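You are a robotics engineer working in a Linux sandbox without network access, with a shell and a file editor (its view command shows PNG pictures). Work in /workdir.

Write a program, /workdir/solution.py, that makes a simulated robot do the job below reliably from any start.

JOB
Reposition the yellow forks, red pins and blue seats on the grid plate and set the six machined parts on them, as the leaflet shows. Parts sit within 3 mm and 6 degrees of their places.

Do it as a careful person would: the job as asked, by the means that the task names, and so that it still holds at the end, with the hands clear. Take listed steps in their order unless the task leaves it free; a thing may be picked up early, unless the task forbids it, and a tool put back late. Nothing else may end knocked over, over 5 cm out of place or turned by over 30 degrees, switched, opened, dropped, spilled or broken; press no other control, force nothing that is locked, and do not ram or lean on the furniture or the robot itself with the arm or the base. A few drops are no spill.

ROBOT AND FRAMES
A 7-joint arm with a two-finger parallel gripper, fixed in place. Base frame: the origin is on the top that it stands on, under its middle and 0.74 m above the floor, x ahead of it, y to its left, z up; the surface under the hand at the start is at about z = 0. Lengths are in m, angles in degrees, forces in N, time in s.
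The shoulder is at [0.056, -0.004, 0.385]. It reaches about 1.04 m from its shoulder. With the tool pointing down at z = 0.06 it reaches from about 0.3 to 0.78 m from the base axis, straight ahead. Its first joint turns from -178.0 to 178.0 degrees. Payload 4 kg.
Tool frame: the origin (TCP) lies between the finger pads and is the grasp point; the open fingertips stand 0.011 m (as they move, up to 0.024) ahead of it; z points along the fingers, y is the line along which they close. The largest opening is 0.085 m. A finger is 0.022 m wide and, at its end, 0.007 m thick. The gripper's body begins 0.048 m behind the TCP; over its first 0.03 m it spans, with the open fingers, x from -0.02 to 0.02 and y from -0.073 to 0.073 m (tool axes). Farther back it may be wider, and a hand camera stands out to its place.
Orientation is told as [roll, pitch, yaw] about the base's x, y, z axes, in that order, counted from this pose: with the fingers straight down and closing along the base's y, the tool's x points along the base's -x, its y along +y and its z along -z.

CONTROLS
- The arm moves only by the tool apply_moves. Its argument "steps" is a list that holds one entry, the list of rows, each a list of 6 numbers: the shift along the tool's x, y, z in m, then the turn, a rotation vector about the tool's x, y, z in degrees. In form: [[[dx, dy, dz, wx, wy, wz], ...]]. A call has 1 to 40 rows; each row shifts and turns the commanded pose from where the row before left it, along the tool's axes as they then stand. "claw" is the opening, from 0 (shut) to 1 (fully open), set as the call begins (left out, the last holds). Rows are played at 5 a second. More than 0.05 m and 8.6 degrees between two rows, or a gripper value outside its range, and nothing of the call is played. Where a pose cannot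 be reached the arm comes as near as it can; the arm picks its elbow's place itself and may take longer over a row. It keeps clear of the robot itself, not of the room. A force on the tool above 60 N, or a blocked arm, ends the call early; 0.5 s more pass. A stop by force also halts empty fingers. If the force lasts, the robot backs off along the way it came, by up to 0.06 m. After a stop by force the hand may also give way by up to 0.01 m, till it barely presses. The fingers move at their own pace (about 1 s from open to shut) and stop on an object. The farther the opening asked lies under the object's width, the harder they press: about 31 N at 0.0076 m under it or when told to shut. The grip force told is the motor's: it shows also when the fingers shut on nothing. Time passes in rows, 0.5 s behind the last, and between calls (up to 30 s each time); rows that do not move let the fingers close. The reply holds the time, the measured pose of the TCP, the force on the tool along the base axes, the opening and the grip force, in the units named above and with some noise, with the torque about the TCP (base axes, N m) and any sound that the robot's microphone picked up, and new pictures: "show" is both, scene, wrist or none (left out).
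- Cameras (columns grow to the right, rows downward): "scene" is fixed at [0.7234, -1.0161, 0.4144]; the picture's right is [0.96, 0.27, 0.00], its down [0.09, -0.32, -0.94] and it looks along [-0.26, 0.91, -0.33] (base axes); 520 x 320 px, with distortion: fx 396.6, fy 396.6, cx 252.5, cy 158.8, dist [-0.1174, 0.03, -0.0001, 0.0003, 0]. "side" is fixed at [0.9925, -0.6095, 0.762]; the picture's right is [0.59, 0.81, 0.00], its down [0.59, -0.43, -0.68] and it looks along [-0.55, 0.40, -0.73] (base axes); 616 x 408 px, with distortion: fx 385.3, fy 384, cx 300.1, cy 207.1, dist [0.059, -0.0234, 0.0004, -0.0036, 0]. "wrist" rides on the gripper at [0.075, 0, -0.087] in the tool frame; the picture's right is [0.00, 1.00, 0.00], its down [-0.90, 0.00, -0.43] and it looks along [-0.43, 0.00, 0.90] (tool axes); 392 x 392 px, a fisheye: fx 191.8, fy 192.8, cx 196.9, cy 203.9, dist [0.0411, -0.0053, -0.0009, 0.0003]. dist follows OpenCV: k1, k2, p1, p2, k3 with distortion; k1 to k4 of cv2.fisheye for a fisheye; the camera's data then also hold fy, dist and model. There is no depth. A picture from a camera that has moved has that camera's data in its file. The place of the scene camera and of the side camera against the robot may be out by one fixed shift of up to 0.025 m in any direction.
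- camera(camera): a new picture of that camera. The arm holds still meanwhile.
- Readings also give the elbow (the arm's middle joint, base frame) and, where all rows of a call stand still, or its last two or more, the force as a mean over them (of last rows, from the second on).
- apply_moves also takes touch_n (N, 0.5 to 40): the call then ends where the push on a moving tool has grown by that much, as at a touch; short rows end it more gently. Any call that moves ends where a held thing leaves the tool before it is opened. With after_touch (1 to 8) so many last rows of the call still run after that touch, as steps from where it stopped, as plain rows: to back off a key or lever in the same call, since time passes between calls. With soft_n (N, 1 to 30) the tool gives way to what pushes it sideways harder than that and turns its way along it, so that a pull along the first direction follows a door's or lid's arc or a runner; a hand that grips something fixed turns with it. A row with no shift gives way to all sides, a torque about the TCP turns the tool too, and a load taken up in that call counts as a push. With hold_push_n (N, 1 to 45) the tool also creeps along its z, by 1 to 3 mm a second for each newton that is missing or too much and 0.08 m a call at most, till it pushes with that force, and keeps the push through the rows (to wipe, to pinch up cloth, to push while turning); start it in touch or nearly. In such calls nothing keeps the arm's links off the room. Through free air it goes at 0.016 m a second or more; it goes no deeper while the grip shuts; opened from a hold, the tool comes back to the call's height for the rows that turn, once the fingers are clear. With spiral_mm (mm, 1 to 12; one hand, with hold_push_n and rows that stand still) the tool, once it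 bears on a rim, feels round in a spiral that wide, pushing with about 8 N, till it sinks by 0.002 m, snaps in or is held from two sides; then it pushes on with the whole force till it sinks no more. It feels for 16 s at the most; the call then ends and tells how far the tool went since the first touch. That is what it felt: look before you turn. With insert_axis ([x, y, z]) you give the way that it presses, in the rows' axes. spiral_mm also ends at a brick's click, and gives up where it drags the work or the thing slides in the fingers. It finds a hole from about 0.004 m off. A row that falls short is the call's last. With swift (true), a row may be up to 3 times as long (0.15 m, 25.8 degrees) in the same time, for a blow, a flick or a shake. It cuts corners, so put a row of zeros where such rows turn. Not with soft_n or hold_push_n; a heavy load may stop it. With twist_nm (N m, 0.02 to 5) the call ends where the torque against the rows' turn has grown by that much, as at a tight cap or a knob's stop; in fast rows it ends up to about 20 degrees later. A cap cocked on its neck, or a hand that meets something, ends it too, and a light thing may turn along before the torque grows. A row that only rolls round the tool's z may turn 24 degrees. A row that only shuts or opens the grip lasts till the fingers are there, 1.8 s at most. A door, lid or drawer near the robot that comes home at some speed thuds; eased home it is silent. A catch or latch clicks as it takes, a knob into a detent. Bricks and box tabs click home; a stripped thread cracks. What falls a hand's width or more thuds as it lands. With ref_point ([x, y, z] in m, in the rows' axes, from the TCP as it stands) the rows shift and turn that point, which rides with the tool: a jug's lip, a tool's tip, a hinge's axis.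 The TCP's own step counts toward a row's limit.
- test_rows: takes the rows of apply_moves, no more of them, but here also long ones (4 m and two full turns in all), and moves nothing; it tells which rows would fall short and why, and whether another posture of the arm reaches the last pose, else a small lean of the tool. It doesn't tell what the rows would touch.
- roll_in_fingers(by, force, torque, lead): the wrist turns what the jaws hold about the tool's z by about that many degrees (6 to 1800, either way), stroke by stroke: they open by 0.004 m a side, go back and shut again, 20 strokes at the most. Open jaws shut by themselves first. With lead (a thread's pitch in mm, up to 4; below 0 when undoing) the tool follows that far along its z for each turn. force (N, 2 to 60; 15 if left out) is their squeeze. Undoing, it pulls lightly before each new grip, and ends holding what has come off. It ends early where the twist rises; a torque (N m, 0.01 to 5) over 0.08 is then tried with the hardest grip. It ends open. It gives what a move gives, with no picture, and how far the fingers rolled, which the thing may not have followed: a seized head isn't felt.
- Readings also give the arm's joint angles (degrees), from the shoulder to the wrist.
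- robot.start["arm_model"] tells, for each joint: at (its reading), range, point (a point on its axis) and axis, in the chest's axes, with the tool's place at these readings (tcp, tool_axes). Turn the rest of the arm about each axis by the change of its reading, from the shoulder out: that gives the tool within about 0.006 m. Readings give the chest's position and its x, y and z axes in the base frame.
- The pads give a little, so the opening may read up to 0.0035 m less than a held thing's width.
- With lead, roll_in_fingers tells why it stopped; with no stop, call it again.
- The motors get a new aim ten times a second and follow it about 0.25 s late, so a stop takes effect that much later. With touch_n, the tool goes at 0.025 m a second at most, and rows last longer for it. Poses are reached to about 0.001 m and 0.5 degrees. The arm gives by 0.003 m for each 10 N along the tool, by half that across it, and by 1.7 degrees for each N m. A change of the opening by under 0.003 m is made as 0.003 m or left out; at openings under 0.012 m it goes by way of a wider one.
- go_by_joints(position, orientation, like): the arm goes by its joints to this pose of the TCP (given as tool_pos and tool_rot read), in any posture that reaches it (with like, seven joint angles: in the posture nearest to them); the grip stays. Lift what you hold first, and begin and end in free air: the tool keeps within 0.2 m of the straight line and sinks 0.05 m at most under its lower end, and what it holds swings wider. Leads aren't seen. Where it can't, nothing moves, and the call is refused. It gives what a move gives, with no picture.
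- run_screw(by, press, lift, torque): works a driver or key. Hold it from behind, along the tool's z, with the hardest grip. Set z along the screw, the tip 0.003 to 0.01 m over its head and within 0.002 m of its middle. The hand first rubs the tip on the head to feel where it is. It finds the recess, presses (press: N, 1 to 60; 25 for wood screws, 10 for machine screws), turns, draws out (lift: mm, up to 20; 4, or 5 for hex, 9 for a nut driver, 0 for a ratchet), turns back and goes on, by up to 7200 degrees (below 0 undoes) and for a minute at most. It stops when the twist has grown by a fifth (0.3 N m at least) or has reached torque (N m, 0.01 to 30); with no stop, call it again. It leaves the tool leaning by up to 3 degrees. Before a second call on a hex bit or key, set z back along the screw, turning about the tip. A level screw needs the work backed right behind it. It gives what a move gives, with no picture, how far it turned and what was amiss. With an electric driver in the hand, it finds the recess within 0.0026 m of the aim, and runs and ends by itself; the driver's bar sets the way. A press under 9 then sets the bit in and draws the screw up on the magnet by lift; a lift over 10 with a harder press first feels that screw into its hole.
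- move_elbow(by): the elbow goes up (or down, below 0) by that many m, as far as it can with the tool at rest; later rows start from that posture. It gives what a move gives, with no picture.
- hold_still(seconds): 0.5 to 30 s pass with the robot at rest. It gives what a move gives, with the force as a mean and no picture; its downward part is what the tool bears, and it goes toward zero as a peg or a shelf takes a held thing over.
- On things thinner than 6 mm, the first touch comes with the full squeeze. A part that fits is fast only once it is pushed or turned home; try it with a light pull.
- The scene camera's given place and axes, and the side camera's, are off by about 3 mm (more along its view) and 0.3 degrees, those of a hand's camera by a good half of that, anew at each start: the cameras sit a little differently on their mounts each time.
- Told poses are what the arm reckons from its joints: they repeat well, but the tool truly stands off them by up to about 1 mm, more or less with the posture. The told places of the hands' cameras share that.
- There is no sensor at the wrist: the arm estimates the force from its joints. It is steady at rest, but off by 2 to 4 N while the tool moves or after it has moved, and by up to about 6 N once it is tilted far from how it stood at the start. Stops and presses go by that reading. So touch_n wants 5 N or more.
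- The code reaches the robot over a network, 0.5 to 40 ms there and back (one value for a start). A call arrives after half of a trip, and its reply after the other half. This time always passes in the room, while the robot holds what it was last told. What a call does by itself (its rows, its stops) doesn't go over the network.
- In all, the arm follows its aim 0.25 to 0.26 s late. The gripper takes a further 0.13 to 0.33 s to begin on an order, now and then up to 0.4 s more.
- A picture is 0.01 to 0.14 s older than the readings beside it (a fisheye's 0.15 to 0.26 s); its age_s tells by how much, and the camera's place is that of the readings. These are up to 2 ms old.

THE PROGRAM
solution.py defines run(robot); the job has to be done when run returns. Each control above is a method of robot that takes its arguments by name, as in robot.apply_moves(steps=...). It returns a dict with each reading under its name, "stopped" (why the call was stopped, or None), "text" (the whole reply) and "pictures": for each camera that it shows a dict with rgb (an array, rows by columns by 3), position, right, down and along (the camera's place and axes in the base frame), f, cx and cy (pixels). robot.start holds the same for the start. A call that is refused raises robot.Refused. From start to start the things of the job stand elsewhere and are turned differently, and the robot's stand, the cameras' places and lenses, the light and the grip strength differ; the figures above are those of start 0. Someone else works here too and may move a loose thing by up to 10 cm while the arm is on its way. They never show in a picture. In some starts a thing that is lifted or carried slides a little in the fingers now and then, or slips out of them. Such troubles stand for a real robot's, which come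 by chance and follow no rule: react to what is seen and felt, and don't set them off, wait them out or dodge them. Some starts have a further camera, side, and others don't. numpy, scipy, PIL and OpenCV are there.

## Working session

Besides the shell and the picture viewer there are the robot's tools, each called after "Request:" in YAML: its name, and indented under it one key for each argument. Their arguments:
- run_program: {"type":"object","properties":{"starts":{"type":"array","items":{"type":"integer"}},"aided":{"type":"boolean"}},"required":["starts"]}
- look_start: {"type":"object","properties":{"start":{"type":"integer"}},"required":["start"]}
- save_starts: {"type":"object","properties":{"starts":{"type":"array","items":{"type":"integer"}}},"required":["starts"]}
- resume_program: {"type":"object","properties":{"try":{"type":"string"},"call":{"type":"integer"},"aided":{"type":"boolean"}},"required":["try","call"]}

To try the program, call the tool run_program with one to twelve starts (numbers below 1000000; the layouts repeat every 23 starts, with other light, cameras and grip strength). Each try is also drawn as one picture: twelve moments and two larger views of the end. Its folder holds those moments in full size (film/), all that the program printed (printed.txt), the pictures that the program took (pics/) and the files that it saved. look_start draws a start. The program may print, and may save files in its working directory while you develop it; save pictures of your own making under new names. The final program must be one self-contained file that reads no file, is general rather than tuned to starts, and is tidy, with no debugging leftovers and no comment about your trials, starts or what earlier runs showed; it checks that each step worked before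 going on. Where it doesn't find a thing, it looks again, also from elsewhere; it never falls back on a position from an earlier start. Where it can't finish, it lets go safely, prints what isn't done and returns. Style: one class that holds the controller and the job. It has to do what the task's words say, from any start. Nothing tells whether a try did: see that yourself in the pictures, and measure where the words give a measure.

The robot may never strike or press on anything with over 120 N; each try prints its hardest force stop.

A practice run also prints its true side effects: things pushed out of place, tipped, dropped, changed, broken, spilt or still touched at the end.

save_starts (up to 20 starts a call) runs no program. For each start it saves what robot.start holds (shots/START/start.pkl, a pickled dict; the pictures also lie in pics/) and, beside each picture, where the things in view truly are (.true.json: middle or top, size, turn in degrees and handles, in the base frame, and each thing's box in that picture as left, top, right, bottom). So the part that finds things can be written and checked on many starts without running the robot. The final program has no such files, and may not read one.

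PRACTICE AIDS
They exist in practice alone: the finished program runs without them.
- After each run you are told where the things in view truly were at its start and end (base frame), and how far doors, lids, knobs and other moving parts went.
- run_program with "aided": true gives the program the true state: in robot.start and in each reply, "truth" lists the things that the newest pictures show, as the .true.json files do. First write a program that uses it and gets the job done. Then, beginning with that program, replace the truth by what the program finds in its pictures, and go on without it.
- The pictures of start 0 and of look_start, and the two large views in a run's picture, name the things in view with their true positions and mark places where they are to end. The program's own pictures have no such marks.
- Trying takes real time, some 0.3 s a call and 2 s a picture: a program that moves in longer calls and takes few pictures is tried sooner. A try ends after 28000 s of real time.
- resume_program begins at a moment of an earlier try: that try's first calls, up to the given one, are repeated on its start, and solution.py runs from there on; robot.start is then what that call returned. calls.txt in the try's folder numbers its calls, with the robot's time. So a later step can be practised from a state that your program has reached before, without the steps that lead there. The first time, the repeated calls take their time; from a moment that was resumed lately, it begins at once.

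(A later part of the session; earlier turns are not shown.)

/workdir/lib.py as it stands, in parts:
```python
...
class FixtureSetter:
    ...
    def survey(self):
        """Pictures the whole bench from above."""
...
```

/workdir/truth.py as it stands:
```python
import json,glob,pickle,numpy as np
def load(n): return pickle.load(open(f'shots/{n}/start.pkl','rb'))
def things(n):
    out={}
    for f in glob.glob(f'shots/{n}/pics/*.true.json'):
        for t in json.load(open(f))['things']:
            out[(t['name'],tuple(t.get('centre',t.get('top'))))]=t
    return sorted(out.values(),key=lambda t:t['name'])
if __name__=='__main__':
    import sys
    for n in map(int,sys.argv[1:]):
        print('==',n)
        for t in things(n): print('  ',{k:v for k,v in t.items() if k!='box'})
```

View /workdir/v/a.png

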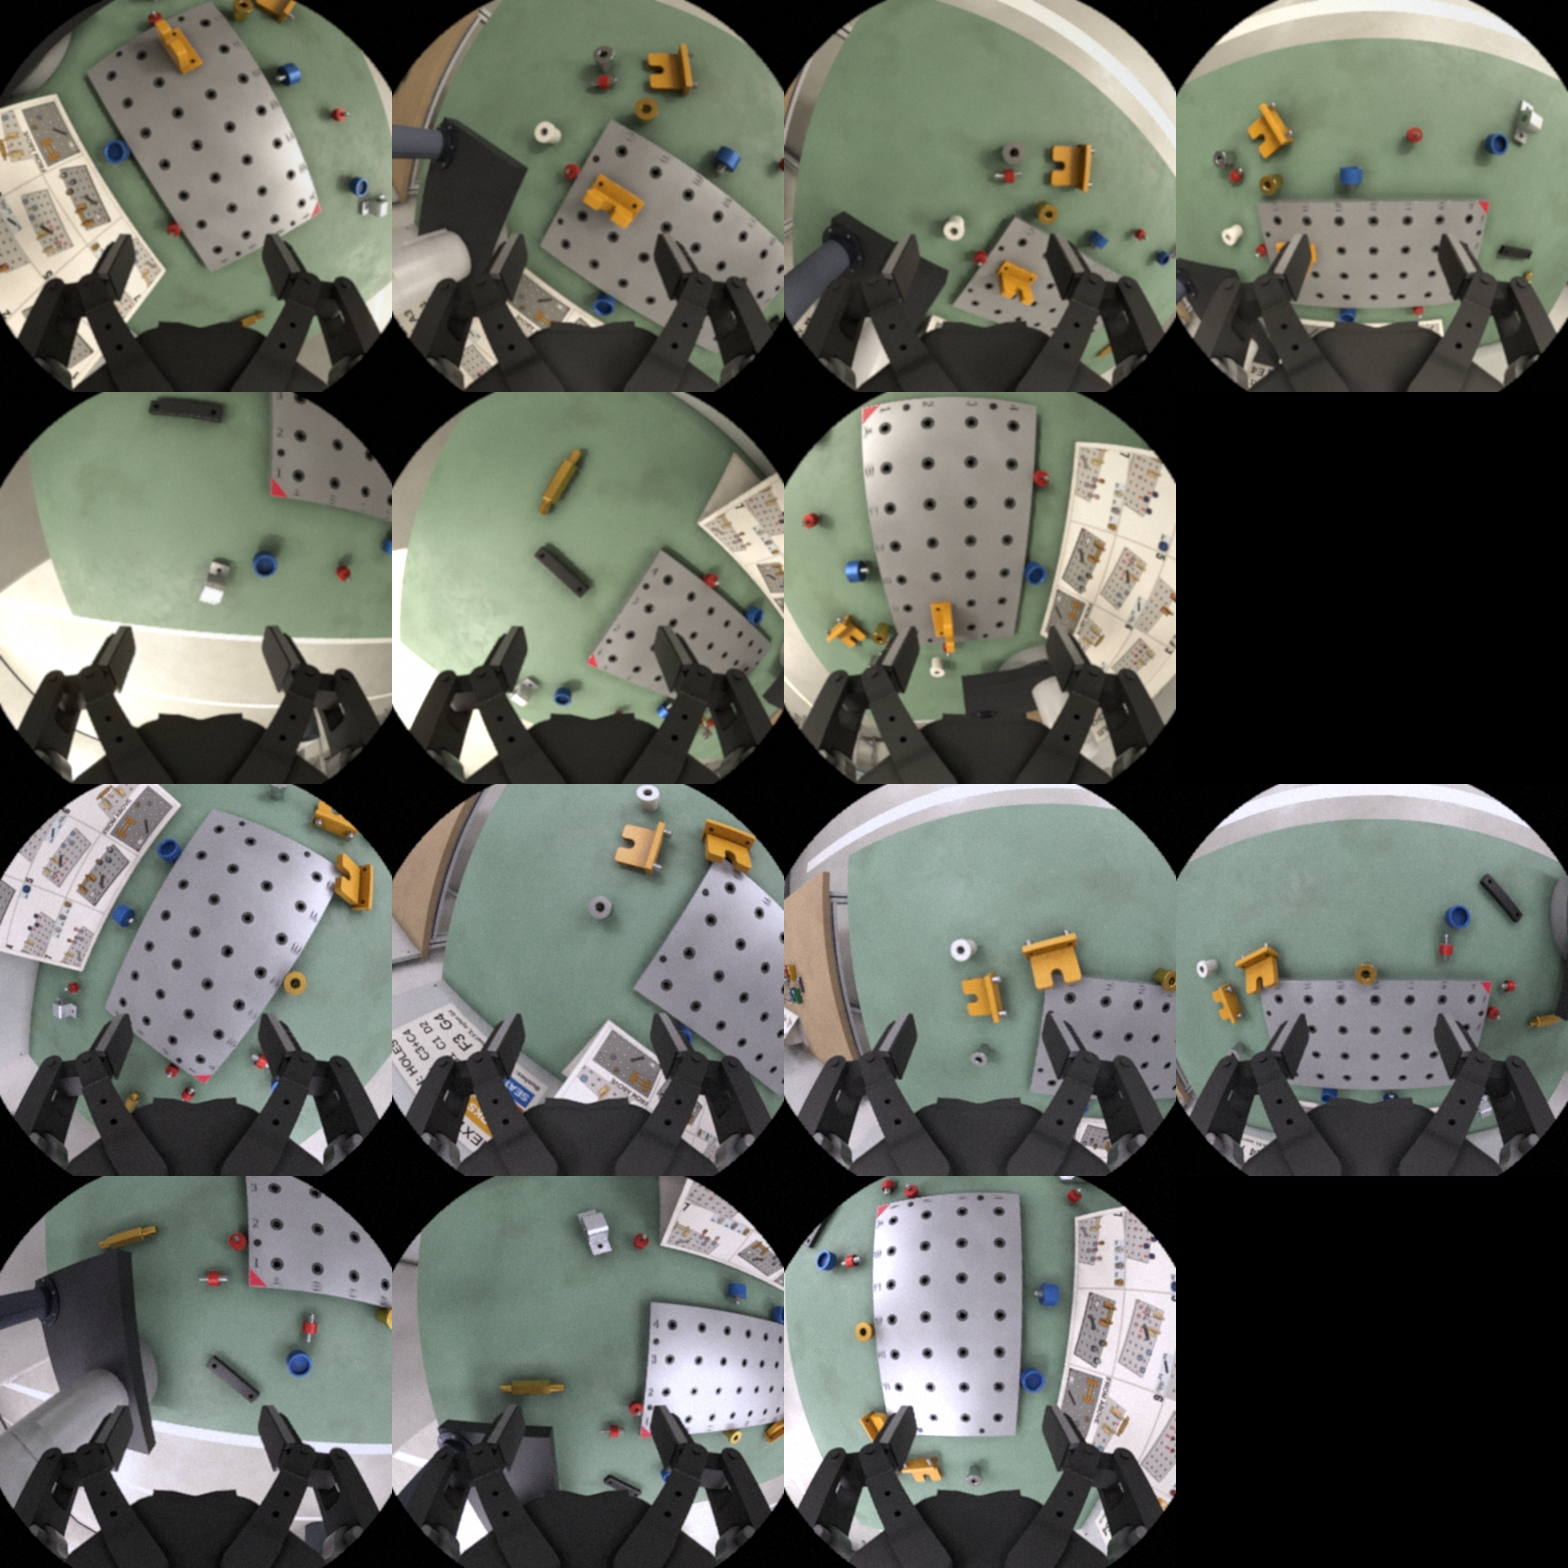

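Request:
run_program:
  starts: [6,7,8,9,10,11,12,13,14]

```text
start 6: the program ran to its end; ended at 40 s after 18 calls; force stops 0; side effects: none; picture: runs/010_start6/film.png
truly, at the start (base frame, m): yellow fork middle [0.683, 0.001, 0.018], turned -48.0 degrees; yellow fork middle [0.75, 0.159, 0.045], turned 0.0 degrees; red locating pin middle [0.49, 0.0, 0.012], turned 19.0 degrees; red locating pin middle [0.655, 0.364, 0.012], turned -5.0 degrees; red locating pin middle [0.618, 0.03, 0.012], turned 117.0 degrees; red locating pin middle [0.863, 0.115, 0.024], turned -120.0 degrees; blue seat middle [0.384, 0.024, 0.019], turned 176.0 degrees; blue seat middle [0.374, 0.329, 0.018], turned 179.0 degrees; blue seat middle [0.582, 0.349, 0.019], turned -3.0 degrees; brass shaft middle [0.262, 0.441, 0.012], turned 26.0 degrees; pillow block middle [0.322, 0.151, 0.022], turned 95.0 degrees; black tie bar middle [0.265, 0.033, 0.008], turned -80.0 degrees; brass bush middle [0.791, -0.069, 0.02], turned 178.0 degrees; steel bush middle [0.928, 0.052, 0.02], turned 8.0 degrees; nylon bush middle [0.926, 0.168, 0.02], turned -23.0 degrees
truly, at the end (base frame, m): yellow fork middle [0.683, 0.001, 0.018], turned -48.0 degrees; yellow fork middle [0.75, 0.159, 0.045], turned 0.0 degrees; red locating pin middle [0.49, 0.0, 0.012], turned 19.0 degrees; red locating pin middle [0.655, 0.364, 0.012], turned -5.0 degrees; red locating pin middle [0.618, 0.03, 0.012], turned 117.0 degrees; red locating pin middle [0.863, 0.115, 0.024], turned -120.0 degrees; blue seat middle [0.384, 0.024, 0.019], turned 176.0 degrees; blue seat middle [0.374, 0.329, 0.018], turned 179.0 degrees; blue seat middle [0.582, 0.349, 0.019], turned -3.0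 degrees; brass shaft middle [0.262, 0.441, 0.012], turned 26.0 degrees; pillow block middle [0.322, 0.151, 0.022], turned 95.0 degrees; black tie bar middle [0.265, 0.033, 0.008], turned -80.0 degrees; brass bush middle [0.791, -0.069, 0.02], turned 178.0 degrees; steel bush middle [0.928, 0.052, 0.02], turned 8.0 degrees; nylon bush middle [0.926, 0.168, 0.02], turned -23.0 degrees; leaflet middle [0.609, 0.509, 0.133], turned 0.0 degrees
plate [0.59827876 0.18081427] 1 0.0
7 39.5 51.47372126579285

start 7: the program ran to its end; ended at 31 s after 16 calls; force stops 0; side effects: none; picture: runs/010_start7/film.png
truly, at the start (base frame, m): yellow fork middle [0.364, 0.214, 0.018], turned 176.0 degrees; yellow fork middle [0.431, 0.065, 0.045], turned -135.0 degrees; red locating pin middle [0.662, 0.053, 0.024], turned -62.0 degrees; red locating pin middle [0.628, 0.451, 0.024], turned 179.0 degrees; red locating pin middle [0.475, 0.275, 0.024], turned 11.0 degrees; red locating pin middle [0.349, 0.146, 0.012], turned -33.0 degrees; blue seat middle [0.825, 0.191, 0.019], turned 47.0 degrees; blue seat middle [0.561, 0.374, 0.018], turned 67.0 degrees; blue seat middle [0.258, 0.163, 0.018], turned -52.0 degrees; brass shaft middle [0.826, 0.402, 0.012], turned 151.0 degrees; pillow block middle [0.457, 0.378, 0.022], turned -54.0 degrees; black tie bar middle [0.548, 0.49, 0.008], turned 174.0 degrees; brass bush middle [0.325, -0.053, 0.02], turned -131.0 degrees; steel bush middle [0.317, 0.038, 0.02], turned -129.0 degrees; nylon bush middle [0.226, -0.02, 0.02], turned -108.0 degrees
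truly, at the end (base frame, m): yellow fork middle [0.364, 0.214, 0.018], turned 176.0 degrees; yellow fork middle [0.431, 0.065, 0.045], turned -135.0 degrees; red locating pin middle [0.662, 0.053, 0.024], turned -62.0 degrees; red locating pin middle [0.628, 0.451, 0.024], turned 179.0 degrees; red locating pin middle [0.475, 0.275, 0.024], turned 11.0 degrees; red locating pin middle [0.349, 0.146, 0.012], turned -33.0 degrees; blue seat middle [0.825, 0.191, 0.019], turned 47.0 degrees; blue seat middle [0.561, 0.374, 0.018], turned 67.0 degrees; blue seat middle [0.258, 0.163, 0.018], turned -52.0 degrees; brass shaft middle [0.826, 0.402, 0.012], turned 151.0 degrees; pillow block middle [0.457, 0.378, 0.022], turned -54.0 degrees; black tie bar middle [0.548, 0.49, 0.008], turned 174.0 degrees; brass bush middle [0.325, -0.053, 0.02], turned -131.0 degrees; steel bush middle [0.317, 0.038, 0.02], turned -129.0 degrees; nylon bush middle [0.226, -0.02, 0.02], turned -108.0 degrees; leaflet middle [0.734, -0.076, 0.133], turned -136.0 degrees
plate [0.54969257 0.15312468] 1 0.0
7 31.4 41.34547400474548

start 8: the program ran to its end; ended at 35 s after 18 calls; force stops 0; side effects: none; picture: runs/010_start8/film.png
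truly, at the start (base frame, m): yellow fork middle [0.7, -0.251, 0.045], turned 0.0 degrees; yellow fork middle [0.578, -0.34, 0.018], turned 103.0 degrees; red locating pin middle [0.372, -0.373, 0.024], turned 150.0 degrees; red locating pin middle [0.495, -0.022, 0.024], turned 122.0 degrees; red locating pin middle [0.68, -0.324, 0.024], turned -90.0 degrees; red locating pin middle [0.473, -0.361, 0.024], turned 49.0 degrees; blue seat middle [0.331, -0.004, 0.019], turned 5.0 degrees; blue seat middle [0.669, -0.002, 0.019], turned 1.0 degrees; blue seat middle [0.61, -0.135, 0.025], turned 0.0 degrees; brass shaft middle [0.106, -0.233, 0.012], turned -18.0 degrees; pillow block middle [0.2, -0.078, 0.022], turned 117.0 degrees; black tie bar middle [0.311, -0.445, 0.008], turned -106.0 degrees; brass bush middle [0.803, -0.222, 0.02], turned 128.0 degrees; steel bush middle [0.862, -0.382, 0.02], turned -142.0 degrees; nylon bush middle [0.873, -0.22, 0.02], turned -24.0 degrees
truly, at the end (base frame, m): yellow fork middle [0.7, -0.251, 0.045], turned 0.0 degrees; yellow fork middle [0.578, -0.34, 0.018], turned 103.0 degrees; red locating pin middle [0.372, -0.373, 0.024], turned 150.0 degrees; red locating pin middle [0.495, -0.022, 0.024], turned 122.0 degrees; red locating pin middle [0.68, -0.324, 0.024], turned -90.0 degrees; red locating pin middle [0.473, -0.361, 0.024], turned 49.0 degrees; blue seat middle [0.331, -0.004, 0.019], turned 5.0 degrees; blue seat middle [0.669, -0.002, 0.019], turned 1.0 degrees; blue seat middle [0.61, -0.135, 0.025], turned 0.0 degrees; brass shaft middle [0.106, -0.233, 0.012], turned -18.0 degrees; pillow block middle [0.2, -0.078, 0.022], turned 117.0 degrees; black tie bar middle [0.311, -0.445, 0.008],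 turned -106.0 degrees; brass bush middle [0.803, -0.222, 0.02], turned 128.0 degrees; steel bush middle [0.862, -0.382, 0.02], turned -142.0 degrees; nylon bush middle [0.873, -0.22, 0.02], turned -24.0 degrees; leaflet middle [0.638, 0.14, 0.133], turned 6.0 degrees
plate [ 0.54860927 -0.16693186] 1 0.0
7 35.3 46.22797775268555

start 9: the program ran to its end; ended at 35 s after 18 calls; force stops 0; side effects: none; picture: runs/010_start9/film.png
truly, at the start (base frame, m): yellow fork middle [0.75, 0.199, 0.045], turned 0.0 degrees; yellow fork middle [0.98, 0.1, 0.018], turned -56.0 degrees; red locating pin middle [0.311, 0.239, 0.024], turned -14.0 degrees; red locating pin middle [0.316, 0.158, 0.024], turned 7.0 degrees; red locating pin middle [0.532, 0.114, 0.012], turned 175.0 degrees; red locating pin middle [0.643, 0.124, 0.024], turned 92.0 degrees; blue seat middle [0.578, 0.429, 0.018], turned 40.0 degrees; blue seat middle [0.196, 0.391, 0.018], turned -12.0 degrees; blue seat middle [0.738, 0.446, 0.019], turned 6.0 degrees; brass shaft middle [0.218, 0.256, 0.012], turned -168.0 degrees; pillow block middle [0.299, 0.384, 0.022], turned -145.0 degrees; black tie bar middle [0.577, 0.049, 0.008], turned -61.0 degrees; brass bush middle [0.785, 0.046, 0.02], turned 150.0 degrees; steel bush middle [0.671, 0.075, 0.02], turned 81.0 degrees; nylon bush middle [0.855, 0.204, 0.02], turned 170.0 degrees
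truly, at the end (base frame, m): yellow fork middle [0.75, 0.199, 0.045], turned 0.0 degrees; yellow fork middle [0.98, 0.1, 0.018], turned -56.0 degrees; red locating pin middle [0.311, 0.239, 0.024], turned -14.0 degrees; red locating pin middle [0.316, 0.158, 0.024], turned 7.0 degrees; red locating pin middle [0.532, 0.114, 0.012], turned 175.0 degrees; red locating pin middle [0.643, 0.124, 0.024], turned 92.0 degrees; blue seat middle [0.578, 0.429, 0.018], turned 40.0 degrees; blue seat middle [0.196, 0.391, 0.018], turned -12.0 degrees; blue seat middle [0.738, 0.446, 0.019], turned 6.0 degrees; brass shaft middle [0.218, 0.256, 0.012], turned -168.0 degrees; pillow block middle [0.299, 0.384, 0.022], turned -145.0 degrees; black tie bar middle [0.577, 0.049, 0.008], turned -61.0 degrees; brass bush middle [0.785, 0.046, 0.02], turned 150.0 degrees; steel bush middle [0.671, 0.075, 0.02], turned 81.0 degrees; nylon bush middle [0.855, 0.204, 0.02], turned 170.0 degrees; leaflet middle [0.726, 0.591, 0.133], turned -2.0 degrees
plate [0.59686721 0.2820623 ] 1 0.0
7 35.2 49.61272978782654

start 10: the program ran to its end; ended at 32 s after 16 calls; force stops 0; side effects: none; picture: runs/010_start10/film.png
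truly, at the start (base frame, m): yellow fork middle [0.35, 0.201, 0.045], turned 180.0 degrees; yellow fork middle [0.337, 0.277, 0.041], turned 132.0 degrees; red locating pin middle [0.666, -0.024, 0.024], turned 107.0 degrees; red locating pin middle [0.533, 0.3, 0.024], turned -13.0 degrees; red locating pin middle [0.738, 0.185, 0.024], turned 126.0 degrees; red locating pin middle [0.542, 0.391, 0.024], turned -166.0 degrees; blue seat middle [0.497, -0.049, 0.019], turned 3.0 degrees; blue seat middle [0.426, 0.265, 0.018], turned 67.0 degrees; blue seat middle [0.408, -0.029, 0.018], turned -33.0 degrees; brass shaft middle [0.876, 0.13, 0.012], turned -86.0 degrees; pillow block middle [0.783, 0.067, 0.022], turned 67.0 degrees; black tie bar middle [0.777, 0.306, 0.008], turned 144.0 degrees; brass bush middle [0.149, 0.268, 0.02], turned -122.0 degrees; steel bush middle [0.182, 0.159, 0.02], turned 177.0 degrees; nylon bush middle [0.282, -0.033, 0.02], turned 120.0 degrees
truly, at the end (base frame, m): yellow fork middle [0.35, 0.201, 0.045], turned 180.0 degrees; yellow fork middle [0.337, 0.277, 0.041], turned 132.0 degrees; red locating pin middle [0.666, -0.024, 0.024], turned 107.0 degrees; red locating pin middle [0.533, 0.3, 0.024], turned -13.0 degrees; red locating pin middle [0.738, 0.185, 0.024], turned 126.0 degrees; red locating pin middle [0.542, 0.391, 0.024], turned -166.0 degrees; blue seat middle [0.497, -0.049, 0.019], turned 3.0 degrees; blue seat middle [0.426, 0.265, 0.018], turned 67.0 degrees; blue seat middle [0.408, -0.029, 0.018], turned -33.0 degrees; brass shaft middle [0.876, 0.13, 0.012], turned -86.0 degrees; pillow block middle [0.783, 0.067, 0.022], turned 67.0 degrees; black tie bar middle [0.777, 0.306, 0.008], turned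 144.0 degrees; brass bush middle [0.149, 0.268, 0.02], turned -122.0 degrees; steel bush middle [0.182, 0.159, 0.02], turned 177.0 degrees; nylon bush middle [0.282, -0.033, 0.02], turned 120.0 degrees; leaflet middle [0.406, -0.188, 0.133], turned -175.0 degrees
plate [0.49865375 0.11406117] 1 0.0
7 31.6 43.358972787857056

start 11: the program ran to its end; ended at 30 s after 18 calls; force stops 0; side effects: none; picture: runs/010_start11/film.png
truly, at the start (base frame, m): yellow fork middle [0.35, 0.251, 0.045], turned 180.0 degrees; yellow fork middle [0.35, 0.191, 0.045], turned 180.0 degrees; red locating pin middle [0.506, -0.001, 0.012], turned 178.0 degrees; red locating pin middle [0.543, 0.373, 0.024], turned -163.0 degrees; red locating pin middle [0.637, -0.007, 0.012], turned -180.0 degrees; red locating pin middle [0.269, 0.022, 0.024], turned 16.0 degrees; blue seat middle [0.453, -0.004, 0.019], turned 3.0 degrees; blue seat middle [0.735, -0.012, 0.018], turned -41.0 degrees; blue seat middle [0.301, 0.315, 0.018], turned -145.0 degrees; brass shaft middle [0.721, 0.317, 0.012], turned -175.0 degrees; pillow block middle [0.86, 0.103, 0.022], turned -15.0 degrees; black tie bar middle [0.772, 0.412, 0.008], turned -10.0 degrees; brass bush middle [0.382, 0.365, 0.02], turned 53.0 degrees; steel bush middle [0.253, 0.12, 0.02], turned 161.0 degrees; nylon bush middle [0.221, 0.329, 0.02], turned 145.0 degrees; leaflet middle [0.432, -0.123, 0.133], turned 178.0 degrees
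truly, at the end (base frame, m): yellow fork middle [0.35, 0.251, 0.045], turned 180.0 degrees; yellow fork middle [0.35, 0.191, 0.045], turned 180.0 degrees; red locating pin middle [0.506, -0.001, 0.012], turned 178.0 degrees; red locating pin middle [0.543, 0.373, 0.024], turned -163.0 degrees; red locating pin middle [0.637, -0.007, 0.012], turned -180.0 degrees; red locating pin middle [0.269, 0.022, 0.024], turned 16.0 degrees; blue seat middle [0.453, -0.004, 0.019], turned 3.0 degrees; blue seat middle [0.735, -0.012, 0.018], turned -41.0 degrees; blue seat middle [0.301, 0.315, 0.018], turned -145.0 degrees; brass shaft middle [0.721, 0.317, 0.012], turned -175.0 degrees; pillow block middle [0.86, 0.103, 0.022], turned -15.0 degrees; black tie bar middle [0.772, 0.412, 0.008], turned -10.0 degrees; brass bush middle [0.382, 0.365, 0.02], turned 53.0 degrees; steel bush middle [0.253, 0.12, 0.02], turned 161.0 degrees; nylon bush middle [0.221, 0.329, 0.02], turned 145.0 degrees; leaflet middle [0.432, -0.123, 0.133], turned 178.0 degrees
plate [0.49998193 0.16428514] 1 0.0
7 30.2 45.45341753959656

start 12: the program ran to its end; ended at 29 s after 16 calls; force stops 0; side effects: none; picture: runs/010_start12/film.png
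truly, at the start (base frame, m): yellow fork middle [0.19, 0.399, 0.018], turned 74.0 degrees; yellow fork middle [0.25, 0.241, 0.045], turned 180.0 degrees; red locating pin middle [0.332, 0.057, 0.024], turned 77.0 degrees; red locating pin middle [0.449, 0.046, 0.012], turned 5.0 degrees; red locating pin middle [0.472, 0.403, 0.012], turned 6.0 degrees; red locating pin middle [0.168, 0.317, 0.024], turned -26.0 degrees; blue seat middle [0.383, 0.367, 0.018], turned 126.0 degrees; blue seat middle [0.778, 0.379, 0.018], turned 88.0 degrees; blue seat middle [0.266, 0.047, 0.019], turned 3.0 degrees; brass shaft middle [0.66, 0.411, 0.012], turned 38.0 degrees; pillow block middle [0.522, 0.472, 0.022], turned -111.0 degrees; black tie bar middle [0.692, 0.163, 0.008], turned 141.0 degrees; brass bush middle [0.258, 0.509, 0.02], turned 74.0 degrees; steel bush middle [0.314, 0.373, 0.02], turned 140.0 degrees; nylon bush middle [0.124, 0.423, 0.02], turned -112.0 degrees; leaflet middle [0.366, -0.076, 0.133], turned 178.0 degrees
truly, at the end (base frame, m): yellow fork middle [0.19, 0.399, 0.018], turned 74.0 degrees; yellow fork middle [0.25, 0.241, 0.045], turned 180.0 degrees; red locating pin middle [0.332, 0.057, 0.024], turned 77.0 degrees; red locating pin middle [0.449, 0.046, 0.012], turned 5.0 degrees; red locating pin middle [0.472, 0.403, 0.012], turned 6.0 degrees; red locating pin middle [0.168, 0.317, 0.024], turned -26.0 degrees; blue seat middle [0.383, 0.367, 0.018], turned 126.0 degrees; blue seat middle [0.778, 0.379, 0.018], turned 88.0 degrees; blue seat middle [0.266, 0.047, 0.019], turned 3.0 degrees; brass shaft middle [0.66, 0.411, 0.012], turned 38.0 degrees; pillow block middle [0.522, 0.472, 0.022], turned -111.0 degrees; black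 tie bar middle [0.692, 0.163, 0.008], turned 141.0 degrees; brass bush middle [0.258, 0.509, 0.02], turned 74.0 degrees; steel bush middle [0.314, 0.373, 0.02], turned 140.0 degrees; nylon bush middle [0.124, 0.423, 0.02], turned -112.0 degrees; leaflet middle [0.366, -0.076, 0.133], turned 178.0 degrees
plate [0.39747114 0.21554981] 1 0.0
7 28.5 43.24554896354675

start 13: the program ran to its end; ended at 29 s after 16 calls; force stops 0; side effects: none; picture: runs/010_start13/film.png
truly, at the start (base frame, m): yellow fork middle [0.458, 0.32, 0.041], turned 138.0 degrees; yellow fork middle [0.315, 0.317, 0.041], turned 148.0 degrees; red locating pin middle [0.693, 0.221, 0.024], turned 169.0 degrees; red locating pin middle [0.651, 0.012, 0.024], turned 11.0 degrees; red locating pin middle [0.145, 0.4, 0.024], turned 164.0 degrees; red locating pin middle [0.688, 0.274, 0.024], turned -161.0 degrees; blue seat middle [0.705, 0.099, 0.018], turned -20.0 degrees; blue seat middle [0.57, 0.195, 0.025], turned -180.0 degrees; blue seat middle [0.278, -0.001, 0.019], turned -180.0 degrees; brass shaft middle [0.78, 0.108, 0.012], turned 112.0 degrees; pillow block middle [0.766, 0.252, 0.022], turned -108.0 degrees; black tie bar middle [0.672, 0.403, 0.008], turned -111.0 degrees; brass bush middle [0.097, 0.319, 0.02], turned 86.0 degrees; steel bush middle [0.332, 0.398, 0.02], turned 86.0 degrees; nylon bush middle [0.393, -0.004, 0.02], turned -55.0 degrees
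truly, at the end (base frame, m): yellow fork middle [0.458, 0.32, 0.041], turned 138.0 degrees; yellow fork middle [0.315, 0.317, 0.041], turned 148.0 degrees; red locating pin middle [0.693, 0.221, 0.024], turned 169.0 degrees; red locating pin middle [0.651, 0.012, 0.024], turned 11.0 degrees; red locating pin middle [0.145, 0.4, 0.024], turned 164.0 degrees; red locating pin middle [0.688, 0.274, 0.024], turned -161.0 degrees; blue seat middle [0.705, 0.099, 0.018], turned -20.0 degrees; blue seat middle [0.57, 0.195, 0.025], turned -180.0 degrees; blue seat middle [0.278, -0.001, 0.019], turned -180.0 degrees; brass shaft middle [0.78, 0.108, 0.012], turned 112.0 degrees; pillow block middle [0.766, 0.252, 0.022], turned -108.0 degrees; black tie bar middle [0.672, 0.403, 0.008], turned -111.0 degrees; brass bush middle [0.097, 0.319, 0.02], turned 86.0 degrees; steel bush middle [0.332, 0.398, 0.02], turned 86.0 degrees; nylon bush middle [0.393, -0.004, 0.02], turned -55.0 degrees; leaflet middle [0.423, -0.151, 0.133], turned 180.0 degrees
plate [0.44491087 0.16417234] 1 0.0
7 29.2 41.28609299659729

start 14: the program ran to its end; ended at 31 s after 16 calls; force stops 0; side effects: none; picture: runs/010_start14/film.png
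truly, at the start (base frame, m): yellow fork middle [0.3, 0.301, 0.045], turned 180.0 degrees; yellow fork middle [0.3, 0.241, 0.045], turned 180.0 degrees; red locating pin middle [0.644, 0.045, 0.024], turned 18.0 degrees; red locating pin middle [0.45, 0.185, 0.031], turned 180.0 degrees; red locating pin middle [0.465, 0.39, 0.024], turned -93.0 degrees; red locating pin middle [0.091, 0.347, 0.024], turned 95.0 degrees; blue seat middle [0.584, 0.374, 0.019], turned 4.0 degrees; blue seat middle [0.728, 0.122, 0.018], turned -93.0 degrees; blue seat middle [0.406, 0.396, 0.018], turned -11.0 degrees; brass shaft middle [0.712, 0.286, 0.012], turned 100.0 degrees; pillow block middle [0.905, 0.307, 0.022], turned 157.0 degrees; black tie bar middle [0.886, 0.101, 0.008], turned -161.0 degrees; brass bush middle [0.208, 0.286, 0.02], turned 47.0 degrees; steel bush middle [0.143, 0.208, 0.02], turned 141.0 degrees; nylon bush middle [0.321, 0.428, 0.02], turned -99.0 degrees
truly, at the end (base frame, m): yellow fork middle [0.3, 0.301, 0.045], turned 180.0 degrees; yellow fork middle [0.3, 0.241, 0.045], turned 180.0 degrees; red locating pin middle [0.644, 0.045, 0.024], turned 18.0 degrees; red locating pin middle [0.45, 0.185, 0.031], turned 180.0 degrees; red locating pin middle [0.465, 0.39, 0.024], turned -93.0 degrees; red locating pin middle [0.091, 0.347, 0.024], turned 95.0 degrees; blue seat middle [0.584, 0.374, 0.019], turned 4.0 degrees; blue seat middle [0.728, 0.122, 0.018], turned -93.0 degrees; blue seat middle [0.406, 0.396, 0.018], turned -11.0 degrees; brass shaft middle [0.712, 0.286, 0.012], turned 100.0 degrees; pillow block middle [0.905, 0.307, 0.022], turned 157.0 degrees; black tie bar middle [0.886, 0.101, 0.008], turned -161.0 degrees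; brass bush middle [0.208, 0.286, 0.02], turned 47.0 degrees; steel bush middle [0.143, 0.208, 0.02], turned 141.0 degrees; nylon bush middle [0.321, 0.428, 0.02], turned -99.0 degrees; leaflet middle [0.358, -0.098, 0.133], turned 176.0 degrees
plate [0.44951254 0.21325736] 1 0.0
7 31.0 42.83749723434448
```

Request:
run_program:
  starts: [15,16,17,18,19,20,21,22]

```text
start 15: the program ran to its end; ended at 29 s after 16 calls; force stops 0; side effects: none; picture: runs/011_start15/film.png
truly, at the start (base frame, m): yellow fork middle [0.2, 0.251, 0.045], turned 180.0 degrees; yellow fork middle [0.291, 0.411, 0.018], turned 34.0 degrees; red locating pin middle [0.177, 0.309, 0.024], turned 56.0 degrees; red locating pin middle [0.593, 0.267, 0.024], turned -45.0 degrees; red locating pin middle [0.23, 0.135, 0.031], turned -9.0 degrees; red locating pin middle [0.449, 0.306, 0.024], turned -3.0 degrees; blue seat middle [0.641, 0.168, 0.018], turned -1.0 degrees; blue seat middle [0.415, 0.004, 0.019], turned 177.0 degrees; blue seat middle [0.492, 0.017, 0.018], turned -109.0 degrees; brass shaft middle [0.737, 0.259, 0.012], turned -14.0 degrees; pillow block middle [0.649, -0.038, 0.022], turned -70.0 degrees; black tie bar middle [0.655, 0.103, 0.008], turned -169.0 degrees; brass bush middle [0.11, 0.398, 0.02], turned 145.0 degrees; steel bush middle [-0.063, 0.338, 0.02], turned -90.0 degrees; nylon bush middle [-0.005, 0.267, 0.02], turned 90.0 degrees
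truly, at the end (base frame, m): yellow fork middle [0.2, 0.251, 0.045], turned 180.0 degrees; yellow fork middle [0.291, 0.411, 0.018], turned 34.0 degrees; red locating pin middle [0.177, 0.309, 0.024], turned 56.0 degrees; red locating pin middle [0.593, 0.267, 0.024], turned -45.0 degrees; red locating pin middle [0.23, 0.135, 0.031], turned -9.0 degrees; red locating pin middle [0.449, 0.306, 0.024], turned -3.0 degrees; blue seat middle [0.641, 0.168, 0.018], turned -1.0 degrees; blue seat middle [0.415, 0.004, 0.019], turned 177.0 degrees; blue seat middle [0.492, 0.017, 0.018], turned -109.0 degrees; brass shaft middle [0.737, 0.259, 0.012], turned -14.0 degrees; pillow block middle [0.649, -0.038, 0.022], turned -70.0 degrees; black tie bar middle [0.655, 0.103, 0.008], turned -169.0 degrees; brass bush middle [0.11, 0.398, 0.02], turned 145.0 degrees; steel bush middle [-0.063, 0.338, 0.02], turned -90.0 degrees; nylon bush middle [-0.005, 0.267, 0.02], turned 90.0 degrees; leaflet middle [0.345, -0.127, 0.133], turned -179.0 degrees
plate [0.34998587 0.16617795] 1 0.0
7 28.9 40.132779598236084

start 16: the program ran to its end; ended at 32 s after 18 calls; force stops 0; side effects: none; picture: runs/011_start16/film.png
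truly, at the start (base frame, m): yellow fork middle [0.35, 0.201, 0.045], turned 180.0 degrees; yellow fork middle [0.35, 0.141, 0.045], turned 180.0 degrees; red locating pin middle [0.36, -0.023, 0.024], turned 123.0 degrees; red locating pin middle [0.5, 0.085, 0.031], turned 180.0 degrees; red locating pin middle [0.337, 0.265, 0.024], turned -61.0 degrees; red locating pin middle [0.299, -0.073, 0.012], turned -173.0 degrees; blue seat middle [0.741, 0.071, 0.018], turned 22.0 degrees; blue seat middle [0.588, 0.279, 0.019], turned 180.0 degrees; blue seat middle [0.499, 0.296, 0.018], turned 15.0 degrees; brass shaft middle [0.823, 0.051, 0.012], turned 95.0 degrees; pillow block middle [0.722, 0.357, 0.022], turned 29.0 degrees; black tie bar middle [0.779, 0.172, 0.008], turned -42.0 degrees; brass bush middle [0.421, 0.364, 0.02], turned 42.0 degrees; steel bush middle [0.231, 0.19, 0.02], turned -102.0 degrees; nylon bush middle [0.42, 0.275, 0.02], turned -66.0 degrees
truly, at the end (base frame, m): yellow fork middle [0.35, 0.201, 0.045], turned 180.0 degrees; yellow fork middle [0.35, 0.141, 0.045], turned 180.0 degrees; red locating pin middle [0.36, -0.023, 0.024], turned 123.0 degrees; red locating pin middle [0.5, 0.085, 0.031], turned 180.0 degrees; red locating pin middle [0.337, 0.265, 0.024], turned -61.0 degrees; red locating pin middle [0.299, -0.073, 0.012], turned -173.0 degrees; blue seat middle [0.741, 0.071, 0.018], turned 22.0 degrees; blue seat middle [0.588, 0.279, 0.019], turned 180.0 degrees; blue seat middle [0.499, 0.296, 0.018], turned 15.0 degrees; brass shaft middle [0.823, 0.051, 0.012], turned 95.0 degrees; pillow block middle [0.722, 0.357, 0.022], turned 29.0 degrees; black tie bar middle [0.779, 0.172, 0.008], turned -42.0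 degrees; brass bush middle [0.421, 0.364, 0.02], turned 42.0 degrees; steel bush middle [0.231, 0.19, 0.02], turned -102.0 degrees; nylon bush middle [0.42, 0.275, 0.02], turned -66.0 degrees; leaflet middle [0.547, -0.177, 0.133], turned -177.0 degrees
plate [0.49251335 0.09118873] 1 0.0
7 32.4 47.44773840904236

start 17: the program ran to its end; ended at 36 s after 18 calls; force stops 0; side effects: none; picture: runs/011_start17/film.png
truly, at the start (base frame, m): yellow fork middle [0.661, 0.143, 0.029], turned 0.0 degrees; yellow fork middle [0.578, 0.116, 0.018], turned -77.0 degrees; red locating pin middle [0.537, 0.472, 0.012], turned 0.0 degrees; red locating pin middle [0.446, 0.07, 0.024], turned -55.0 degrees; red locating pin middle [0.429, 0.137, 0.024], turned 126.0 degrees; red locating pin middle [0.243, 0.292, 0.012], turned 100.0 degrees; blue seat middle [0.335, 0.445, 0.019], turned 174.0 degrees; blue seat middle [0.221, 0.472, 0.018], turned -50.0 degrees; blue seat middle [0.672, 0.436, 0.018], turned -160.0 degrees; brass shaft middle [0.068, 0.281, 0.012], turned -48.0 degrees; pillow block middle [0.323, 0.007, 0.022], turned -6.0 degrees; black tie bar middle [0.196, 0.275, 0.008], turned -113.0 degrees; brass bush middle [0.786, 0.195, 0.02], turned 29.0 degrees; steel bush middle [0.83, 0.31, 0.02], turned -6.0 degrees; nylon bush middle [0.793, 0.027, 0.02], turned -114.0 degrees
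truly, at the end (base frame, m): yellow fork middle [0.661, 0.143, 0.029], turned 0.0 degrees; yellow fork middle [0.578, 0.116, 0.018], turned -77.0 degrees; red locating pin middle [0.537, 0.472, 0.012], turned 0.0 degrees; red locating pin middle [0.446, 0.07, 0.024], turned -55.0 degrees; red locating pin middle [0.429, 0.137, 0.024], turned 126.0 degrees; red locating pin middle [0.243, 0.292, 0.012], turned 100.0 degrees; blue seat middle [0.335, 0.445, 0.019], turned 174.0 degrees; blue seat middle [0.221, 0.472, 0.018], turned -50.0 degrees; blue seat middle [0.672, 0.436, 0.018], turned -160.0 degrees; brass shaft middle [0.068, 0.281, 0.012], turned -48.0 degrees; pillow block middle [0.323, 0.007, 0.022], turned -6.0 degrees; black tie bar middle [0.196, 0.275, 0.008], turned -113.0 degrees; brass bush middle [0.786, 0.195, 0.02], turned 29.0 degrees; steel bush middle [0.83, 0.31, 0.02], turned -6.0 degrees; nylon bush middle [0.793, 0.027, 0.02], turned -114.0 degrees; leaflet middle [0.59, 0.589, 0.133], turned -5.0 degrees
plate [0.50474918 0.28156993] 1 0.0
7 36.2 50.35657358169556

start 18: the program ran to its end; ended at 35 s after 18 calls; force stops 0; side effects: none; picture: runs/011_start18/film.png
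truly, at the start (base frame, m): yellow fork middle [0.577, -0.43, 0.018], turned -40.0 degrees; yellow fork middle [0.365, -0.19, 0.027], turned -28.0 degrees; red locating pin middle [0.384, 0.013, 0.024], turned 166.0 degrees; red locating pin middle [0.69, -0.055, 0.012], turned 136.0 degrees; red locating pin middle [0.567, 0.031, 0.024], turned 174.0 degrees; red locating pin middle [0.493, -0.285, 0.024], turned 170.0 degrees; blue seat middle [0.321, 0.151, 0.018], turned 76.0 degrees; blue seat middle [0.484, 0.135, 0.019], turned -146.0 degrees; blue seat middle [0.259, -0.152, 0.018], turned 134.0 degrees; brass shaft middle [0.346, 0.068, 0.012], turned 43.0 degrees; pillow block middle [0.185, -0.071, 0.022], turned -89.0 degrees; black tie bar middle [0.259, 0.011, 0.008], turned -31.0 degrees; brass bush middle [0.646, -0.543, 0.02], turned -87.0 degrees; steel bush middle [0.84, -0.341, 0.02], turned -55.0 degrees; nylon bush middle [0.398, -0.348, 0.02], turned 115.0 degrees; leaflet middle [0.718, 0.087, 0.133], turned -44.0 degrees
truly, at the end (base frame, m): yellow fork middle [0.577, -0.43, 0.018], turned -40.0 degrees; yellow fork middle [0.365, -0.19, 0.027], turned -28.0 degrees; red locating pin middle [0.384, 0.013, 0.024], turned 166.0 degrees; red locating pin middle [0.69, -0.055, 0.012], turned 136.0 degrees; red locating pin middle [0.567, 0.031, 0.024], turned 174.0 degrees; red locating pin middle [0.493, -0.285, 0.024], turned 170.0 degrees; blue seat middle [0.321, 0.151, 0.018], turned 76.0 degrees; blue seat middle [0.484, 0.135, 0.019], turned -146.0 degrees; blue seat middle [0.259, -0.152, 0.018], turned 134.0 degrees; brass shaft middle [0.346, 0.068, 0.012], turned 43.0 degrees; pillow block middle [0.185, -0.071, 0.022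], turned -89.0 degrees; black tie bar middle [0.259, 0.011, 0.008], turned -31.0 degrees; brass bush middle [0.646, -0.543, 0.02], turned -87.0 degrees; steel bush middle [0.84, -0.341, 0.02], turned -55.0 degrees; nylon bush middle [0.398, -0.348, 0.02], turned 115.0 degrees; leaflet middle [0.718, 0.087, 0.133], turned -44.0 degrees
plate [ 0.55401692 -0.15461614] 1 0.0
7 35.3 55.35094332695007

start 19: the program ran to its end; ended at 33 s after 18 calls; force stops 0; side effects: none; picture: runs/011_start19/film.png
truly, at the start (base frame, m): yellow fork middle [0.606, 0.032, 0.018], turned -143.0 degrees; yellow fork middle [0.7, 0.209, 0.045], turned 0.0 degrees; red locating pin middle [0.294, 0.058, 0.024], turned 33.0 degrees; red locating pin middle [0.313, 0.14, 0.024], turned -72.0 degrees; red locating pin middle [0.625, -0.06, 0.012], turned 168.0 degrees; red locating pin middle [0.884, 0.214, 0.024], turned 17.0 degrees; blue seat middle [0.42, 0.083, 0.018], turned 60.0 degrees; blue seat middle [0.37, 0.401, 0.019], turned 178.0 degrees; blue seat middle [0.291, 0.255, 0.019], turned 91.0 degrees; brass shaft middle [0.093, 0.331, 0.012], turned 91.0 degrees; pillow block middle [0.406, 0.013, 0.022], turned 16.0 degrees; black tie bar middle [0.218, 0.294, 0.008], turned 120.0 degrees; brass bush middle [0.784, 0.202, 0.02], turned 135.0 degrees; steel bush middle [0.744, -0.039, 0.02], turned 135.0 degrees; nylon bush middle [0.753, 0.096, 0.02], turned -167.0 degrees
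truly, at the end (base frame, m): yellow fork middle [0.606, 0.032, 0.018], turned -143.0 degrees; yellow fork middle [0.7, 0.209, 0.045], turned 0.0 degrees; red locating pin middle [0.294, 0.058, 0.024], turned 33.0 degrees; red locating pin middle [0.313, 0.14, 0.024], turned -72.0 degrees; red locating pin middle [0.625, -0.06, 0.012], turned 168.0 degrees; red locating pin middle [0.884, 0.214, 0.024], turned 17.0 degrees; blue seat middle [0.42, 0.083, 0.018], turned 60.0 degrees; blue seat middle [0.37, 0.401, 0.019], turned 178.0 degrees; blue seat middle [0.291, 0.255, 0.019], turned 91.0 degrees; brass shaft middle [0.093, 0.331, 0.012], turned 91.0 degrees; pillow block middle [0.406, 0.013, 0.022], turned 16.0 degrees; black tie bar middle [0.218, 0.294, 0.008], turned 120.0 degrees; brass bush middle [0.784, 0.202, 0.02], turned 135.0 degrees; steel bush middle [0.744, -0.039, 0.02], turned 135.0 degrees; nylon bush middle [0.753, 0.096, 0.02], turned -167.0 degrees; leaflet middle [0.664, 0.476, 0.133], turned 2.0 degrees
plate [0.54836407 0.23567981] 1 0.0
7 32.9 49.55527114868164

start 20: the program ran to its end; ended at 32 s after 16 calls; force stops 0; side effects: none; picture: runs/011_start20/film.png
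truly, at the start (base frame, m): yellow fork middle [0.448, 0.479, 0.018], turned -37.0 degrees; yellow fork middle [0.074, 0.362, 0.018], turned 13.0 degrees; red locating pin middle [0.602, 0.057, 0.024], turned -172.0 degrees; red locating pin middle [0.604, 0.414, 0.024], turned -174.0 degrees; red locating pin middle [0.528, 0.04, 0.012], turned -4.0 degrees; red locating pin middle [0.224, 0.365, 0.024], turned -99.0 degrees; blue seat middle [0.745, 0.259, 0.018], turned 74.0 degrees; blue seat middle [0.282, 0.363, 0.018], turned -176.0 degrees; blue seat middle [0.602, 0.386, 0.019], turned -177.0 degrees; brass shaft middle [0.698, 0.117, 0.012], turned -118.0 degrees; pillow block middle [0.853, 0.173, 0.022], turned -17.0 degrees; black tie bar middle [0.779, 0.339, 0.008], turned 12.0 degrees; brass bush middle [0.507, 0.391, 0.02], turned -5.0 degrees; steel bush middle [0.164, 0.088, 0.02], turned 144.0 degrees; nylon bush middle [0.304, 0.046, 0.02], turned 148.0 degrees
truly, at the end (base frame, m): yellow fork middle [0.448, 0.479, 0.018], turned -37.0 degrees; yellow fork middle [0.074, 0.362, 0.018], turned 13.0 degrees; red locating pin middle [0.602, 0.057, 0.024], turned -172.0 degrees; red locating pin middle [0.604, 0.414, 0.024], turned -174.0 degrees; red locating pin middle [0.528, 0.04, 0.012], turned -4.0 degrees; red locating pin middle [0.224, 0.365, 0.024], turned -99.0 degrees; blue seat middle [0.745, 0.259, 0.018], turned 74.0 degrees; blue seat middle [0.282, 0.363, 0.018], turned -176.0 degrees; blue seat middle [0.602, 0.386, 0.019], turned -177.0 degrees; brass shaft middle [0.698, 0.117, 0.012], turned -118.0 degrees; pillow block middle [0.853, 0.173, 0.022], turned -17.0 degrees; black tie bar middle [0.779, 0.339, 0.008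], turned 12.0 degrees; brass bush middle [0.507, 0.391, 0.02], turned -5.0 degrees; steel bush middle [0.164, 0.088, 0.02], turned 144.0 degrees; nylon bush middle [0.304, 0.046, 0.02], turned 148.0 degrees; leaflet middle [0.58, -0.087, 0.133], turned 177.0 degrees
plate [0.43747205 0.21428947] 1 0.0
7 31.9 47.97514081001282

start 21: the program ran to its end; ended at 31 s after 18 calls; force stops 0; side effects: none; picture: runs/011_start21/film.png
truly, at the start (base frame, m): yellow fork middle [0.399, 0.363, 0.011], turned 174.0 degrees; yellow fork middle [0.35, 0.191, 0.045], turned -180.0 degrees; red locating pin middle [0.732, 0.072, 0.024], turned -100.0 degrees; red locating pin middle [0.261, 0.25, 0.024], turned -155.0 degrees; red locating pin middle [0.633, 0.333, 0.024], turned -128.0 degrees; red locating pin middle [0.695, -0.019, 0.012], turned 10.0 degrees; blue seat middle [0.76, 0.168, 0.019], turned -84.0 degrees; blue seat middle [0.953, 0.261, 0.018], turned 89.0 degrees; blue seat middle [0.55, 0.327, 0.019], turned 0.0 degrees; brass shaft middle [0.903, 0.012, 0.012], turned 54.0 degrees; pillow block middle [0.859, 0.314, 0.022], turned 111.0 degrees; black tie bar middle [0.772, -0.033, 0.008], turned 11.0 degrees; brass bush middle [0.266, 0.126, 0.02], turned -106.0 degrees; steel bush middle [0.547, 0.015, 0.02], turned 59.0 degrees; nylon bush middle [0.322, 0.398, 0.02], turned 69.0 degrees; leaflet middle [0.467, -0.148, 0.133], turned 175.0 degrees
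truly, at the end (base frame, m): yellow fork middle [0.399, 0.363, 0.011], turned 174.0 degrees; yellow fork middle [0.35, 0.191, 0.045], turned -180.0 degrees; red locating pin middle [0.732, 0.072, 0.024], turned -100.0 degrees; red locating pin middle [0.261, 0.25, 0.024], turned -155.0 degrees; red locating pin middle [0.633, 0.333, 0.024], turned -128.0 degrees; red locating pin middle [0.695, -0.019, 0.012], turned 10.0 degrees; blue seat middle [0.76, 0.168, 0.019], turned -84.0 degrees; blue seat middle [0.953, 0.261, 0.018], turned 89.0 degrees; blue seat middle [0.55, 0.327, 0.019], turned 0.0 degrees; brass shaft middle [0.903, 0.012, 0.012], turned 54.0 degrees; pillow block middle [0.859, 0.314, 0.022], turned 111.0 degrees; black tie bar middle [0.772, -0.033, 0.008], turned 11.0 degrees; brass bush middle [0.266, 0.126, 0.02], turned -106.0 degrees; steel bush middle [0.547, 0.015, 0.02], turned 59.0 degrees; nylon bush middle [0.322, 0.398, 0.02], turned 69.0 degrees; leaflet middle [0.467, -0.148, 0.133], turned 175.0 degrees
plate [0.49799855 0.16407779] 1 0.0
7 30.8 47.43795943260193

start 22: the program ran to its end; ended at 33 s after 18 calls; force stops 0; side effects: none; picture: runs/011_start22/film.png
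truly, at the start (base frame, m): yellow fork middle [0.25, 0.301, 0.045], turned -180.0 degrees; yellow fork middle [0.454, 0.422, 0.018], turned -14.0 degrees; red locating pin middle [0.268, 0.421, 0.024], turned -93.0 degrees; red locating pin middle [0.416, 0.46, 0.024], turned -22.0 degrees; red locating pin middle [0.266, 0.463, 0.024], turned -91.0 degrees; red locating pin middle [0.328, 0.396, 0.012], turned 2.0 degrees; blue seat middle [0.363, 0.052, 0.019], turned -180.0 degrees; blue seat middle [0.519, 0.044, 0.019], turned -177.0 degrees; blue seat middle [0.625, 0.071, 0.018], turned 58.0 degrees; brass shaft middle [0.703, 0.385, 0.012], turned -164.0 degrees; pillow block middle [0.653, 0.27, 0.022], turned 87.0 degrees; black tie bar middle [0.781, 0.251, 0.008], turned 56.0 degrees; brass bush middle [0.197, 0.438, 0.02], turned 172.0 degrees; steel bush middle [-0.003, 0.275, 0.02], turned 113.0 degrees; nylon bush middle [0.135, 0.204, 0.02], turned 162.0 degrees; leaflet middle [0.448, -0.087, 0.133], turned -179.0 degrees
truly, at the end (base frame, m): yellow fork middle [0.25, 0.301, 0.045], turned -180.0 degrees; yellow fork middle [0.454, 0.422, 0.018], turned -14.0 degrees; red locating pin middle [0.268, 0.421, 0.024], turned -93.0 degrees; red locating pin middle [0.416, 0.46, 0.024], turned -22.0 degrees; red locating pin middle [0.266, 0.463, 0.024], turned -91.0 degrees; red locating pin middle [0.328, 0.396, 0.012], turned 2.0 degrees; blue seat middle [0.363, 0.052, 0.019], turned -180.0 degrees; blue seat middle [0.519, 0.044, 0.019], turned -177.0 degrees; blue seat middle [0.625, 0.071, 0.018], turned 58.0 degrees; brass shaft middle [0.703, 0.385, 0.012], turned -164.0 degrees; pillow block middle [0.653, 0.27, 0.022], turned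 87.0 degrees; black tie bar middle [0.781, 0.251, 0.008], turned 56.0 degrees; brass bush middle [0.197, 0.438, 0.02], turned 172.0 degrees; steel bush middle [-0.003, 0.275, 0.02], turned 113.0 degrees; nylon bush middle [0.135, 0.204, 0.02], turned 162.0 degrees; leaflet middle [0.448, -0.087, 0.133], turned -179.0 degrees
plate [0.42380376 0.21374015] 1 0.0
7 32.8 47.22070598602295
```

```bash
cd /workdir
python3 truth.py 13 | cut -c1-260 | head -8; python3 truth.py 5 | grep fork | cut -c1-300;  python3 truth.py 17 | grep -E "fork|seat" | cut -c1-300
```

```text
== 13
   {'name': 'black tie bar', 'centre': [0.672, 0.403, 0.008], 'size': [0.108, 0.022, 0.015], 'yaw': -111.0, 'tilt': 0, 'foot_top_z': [0.0, 0.015]}
   {'name': 'blue seat', 'centre': [0.705, 0.099, 0.018], 'size': [0.038, 0.038, 0.036], 'yaw': -20.0, 'tilt': 0, 'foot_top_z': [0.0, 0.036]}
   {'name': 'blue seat', 'centre': [0.57, 0.195, 0.025], 'size': [0.038, 0.038, 0.036], 'yaw': -180.0, 'tilt': 0, 'foot_top_z': [0.007, 0.043]}
   {'name': 'blue seat', 'centre': [0.278, -0.001, 0.019], 'size': [0.038, 0.038, 0.036], 'yaw': -180.0, 'tilt': 90, 'foot_top_z': [-0.007, 0.045]}
   {'name': 'brass bush', 'centre': [0.097, 0.319, 0.02], 'size': [0.034, 0.034, 0.039], 'yaw': 86.0, 'tilt': 0, 'foot_top_z': [0.0, 0.039]}
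   {'name': 'brass shaft', 'centre': [0.78, 0.108, 0.012], 'size': [0.12, 0.028, 0.024], 'yaw': 112.0, 'tilt': 0, 'foot_top_z': [0.0, 0.024]}
   {'name': 'nylon bush', 'centre': [0.393, -0.004, 0.02], 'size': [0.034, 0.034, 0.039], 'yaw': -55.0, 'tilt': 0, 'foot_top_z': [0.0, 0.039]}
   {'name': 'yellow fork', 'centre': [0.823, 0.212, 0.018], 'size': [0.08, 0.036, 0.075], 'yaw': -77.0, 'tilt': 90, 'foot_top_z': [0.0, 0.036]}
   {'name': 'yellow fork', 'centre': [0.714, 0.136, 0.028], 'size': [0.08, 0.036, 0.075], 'yaw': 19.0, 'tilt': 59, 'foot_top_z': [-0.007, 0.063]}
   {'name': 'blue seat', 'centre': [0.335, 0.445, 0.019], 'size': [0.038, 0.038, 0.036], 'yaw': 174.0, 'tilt': 90, 'foot_top_z': [-0.004, 0.041]}
   {'name': 'blue seat', 'centre': [0.221, 0.472, 0.018], 'size': [0.038, 0.038, 0.036], 'yaw': -50.0, 'tilt': 0, 'foot_top_z': [0.0, 0.036]}
   {'name': 'blue seat', 'centre': [0.672, 0.436, 0.018], 'size': [0.038, 0.038, 0.036], 'yaw': -160.0, 'tilt': 0, 'foot_top_z': [0.0, 0.036]}
   {'name': 'yellow fork', 'centre': [0.661, 0.143, 0.029], 'size': [0.08, 0.036, 0.075], 'yaw': 0.0, 'tilt': 53, 'foot_top_z': [-0.008, 0.066]}
   {'name': 'yellow fork', 'centre': [0.578, 0.116, 0.018], 'size': [0.08, 0.036, 0.075], 'yaw': -77.0, 'tilt': 90, 'foot_top_z': [0.0, 0.036]}
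```

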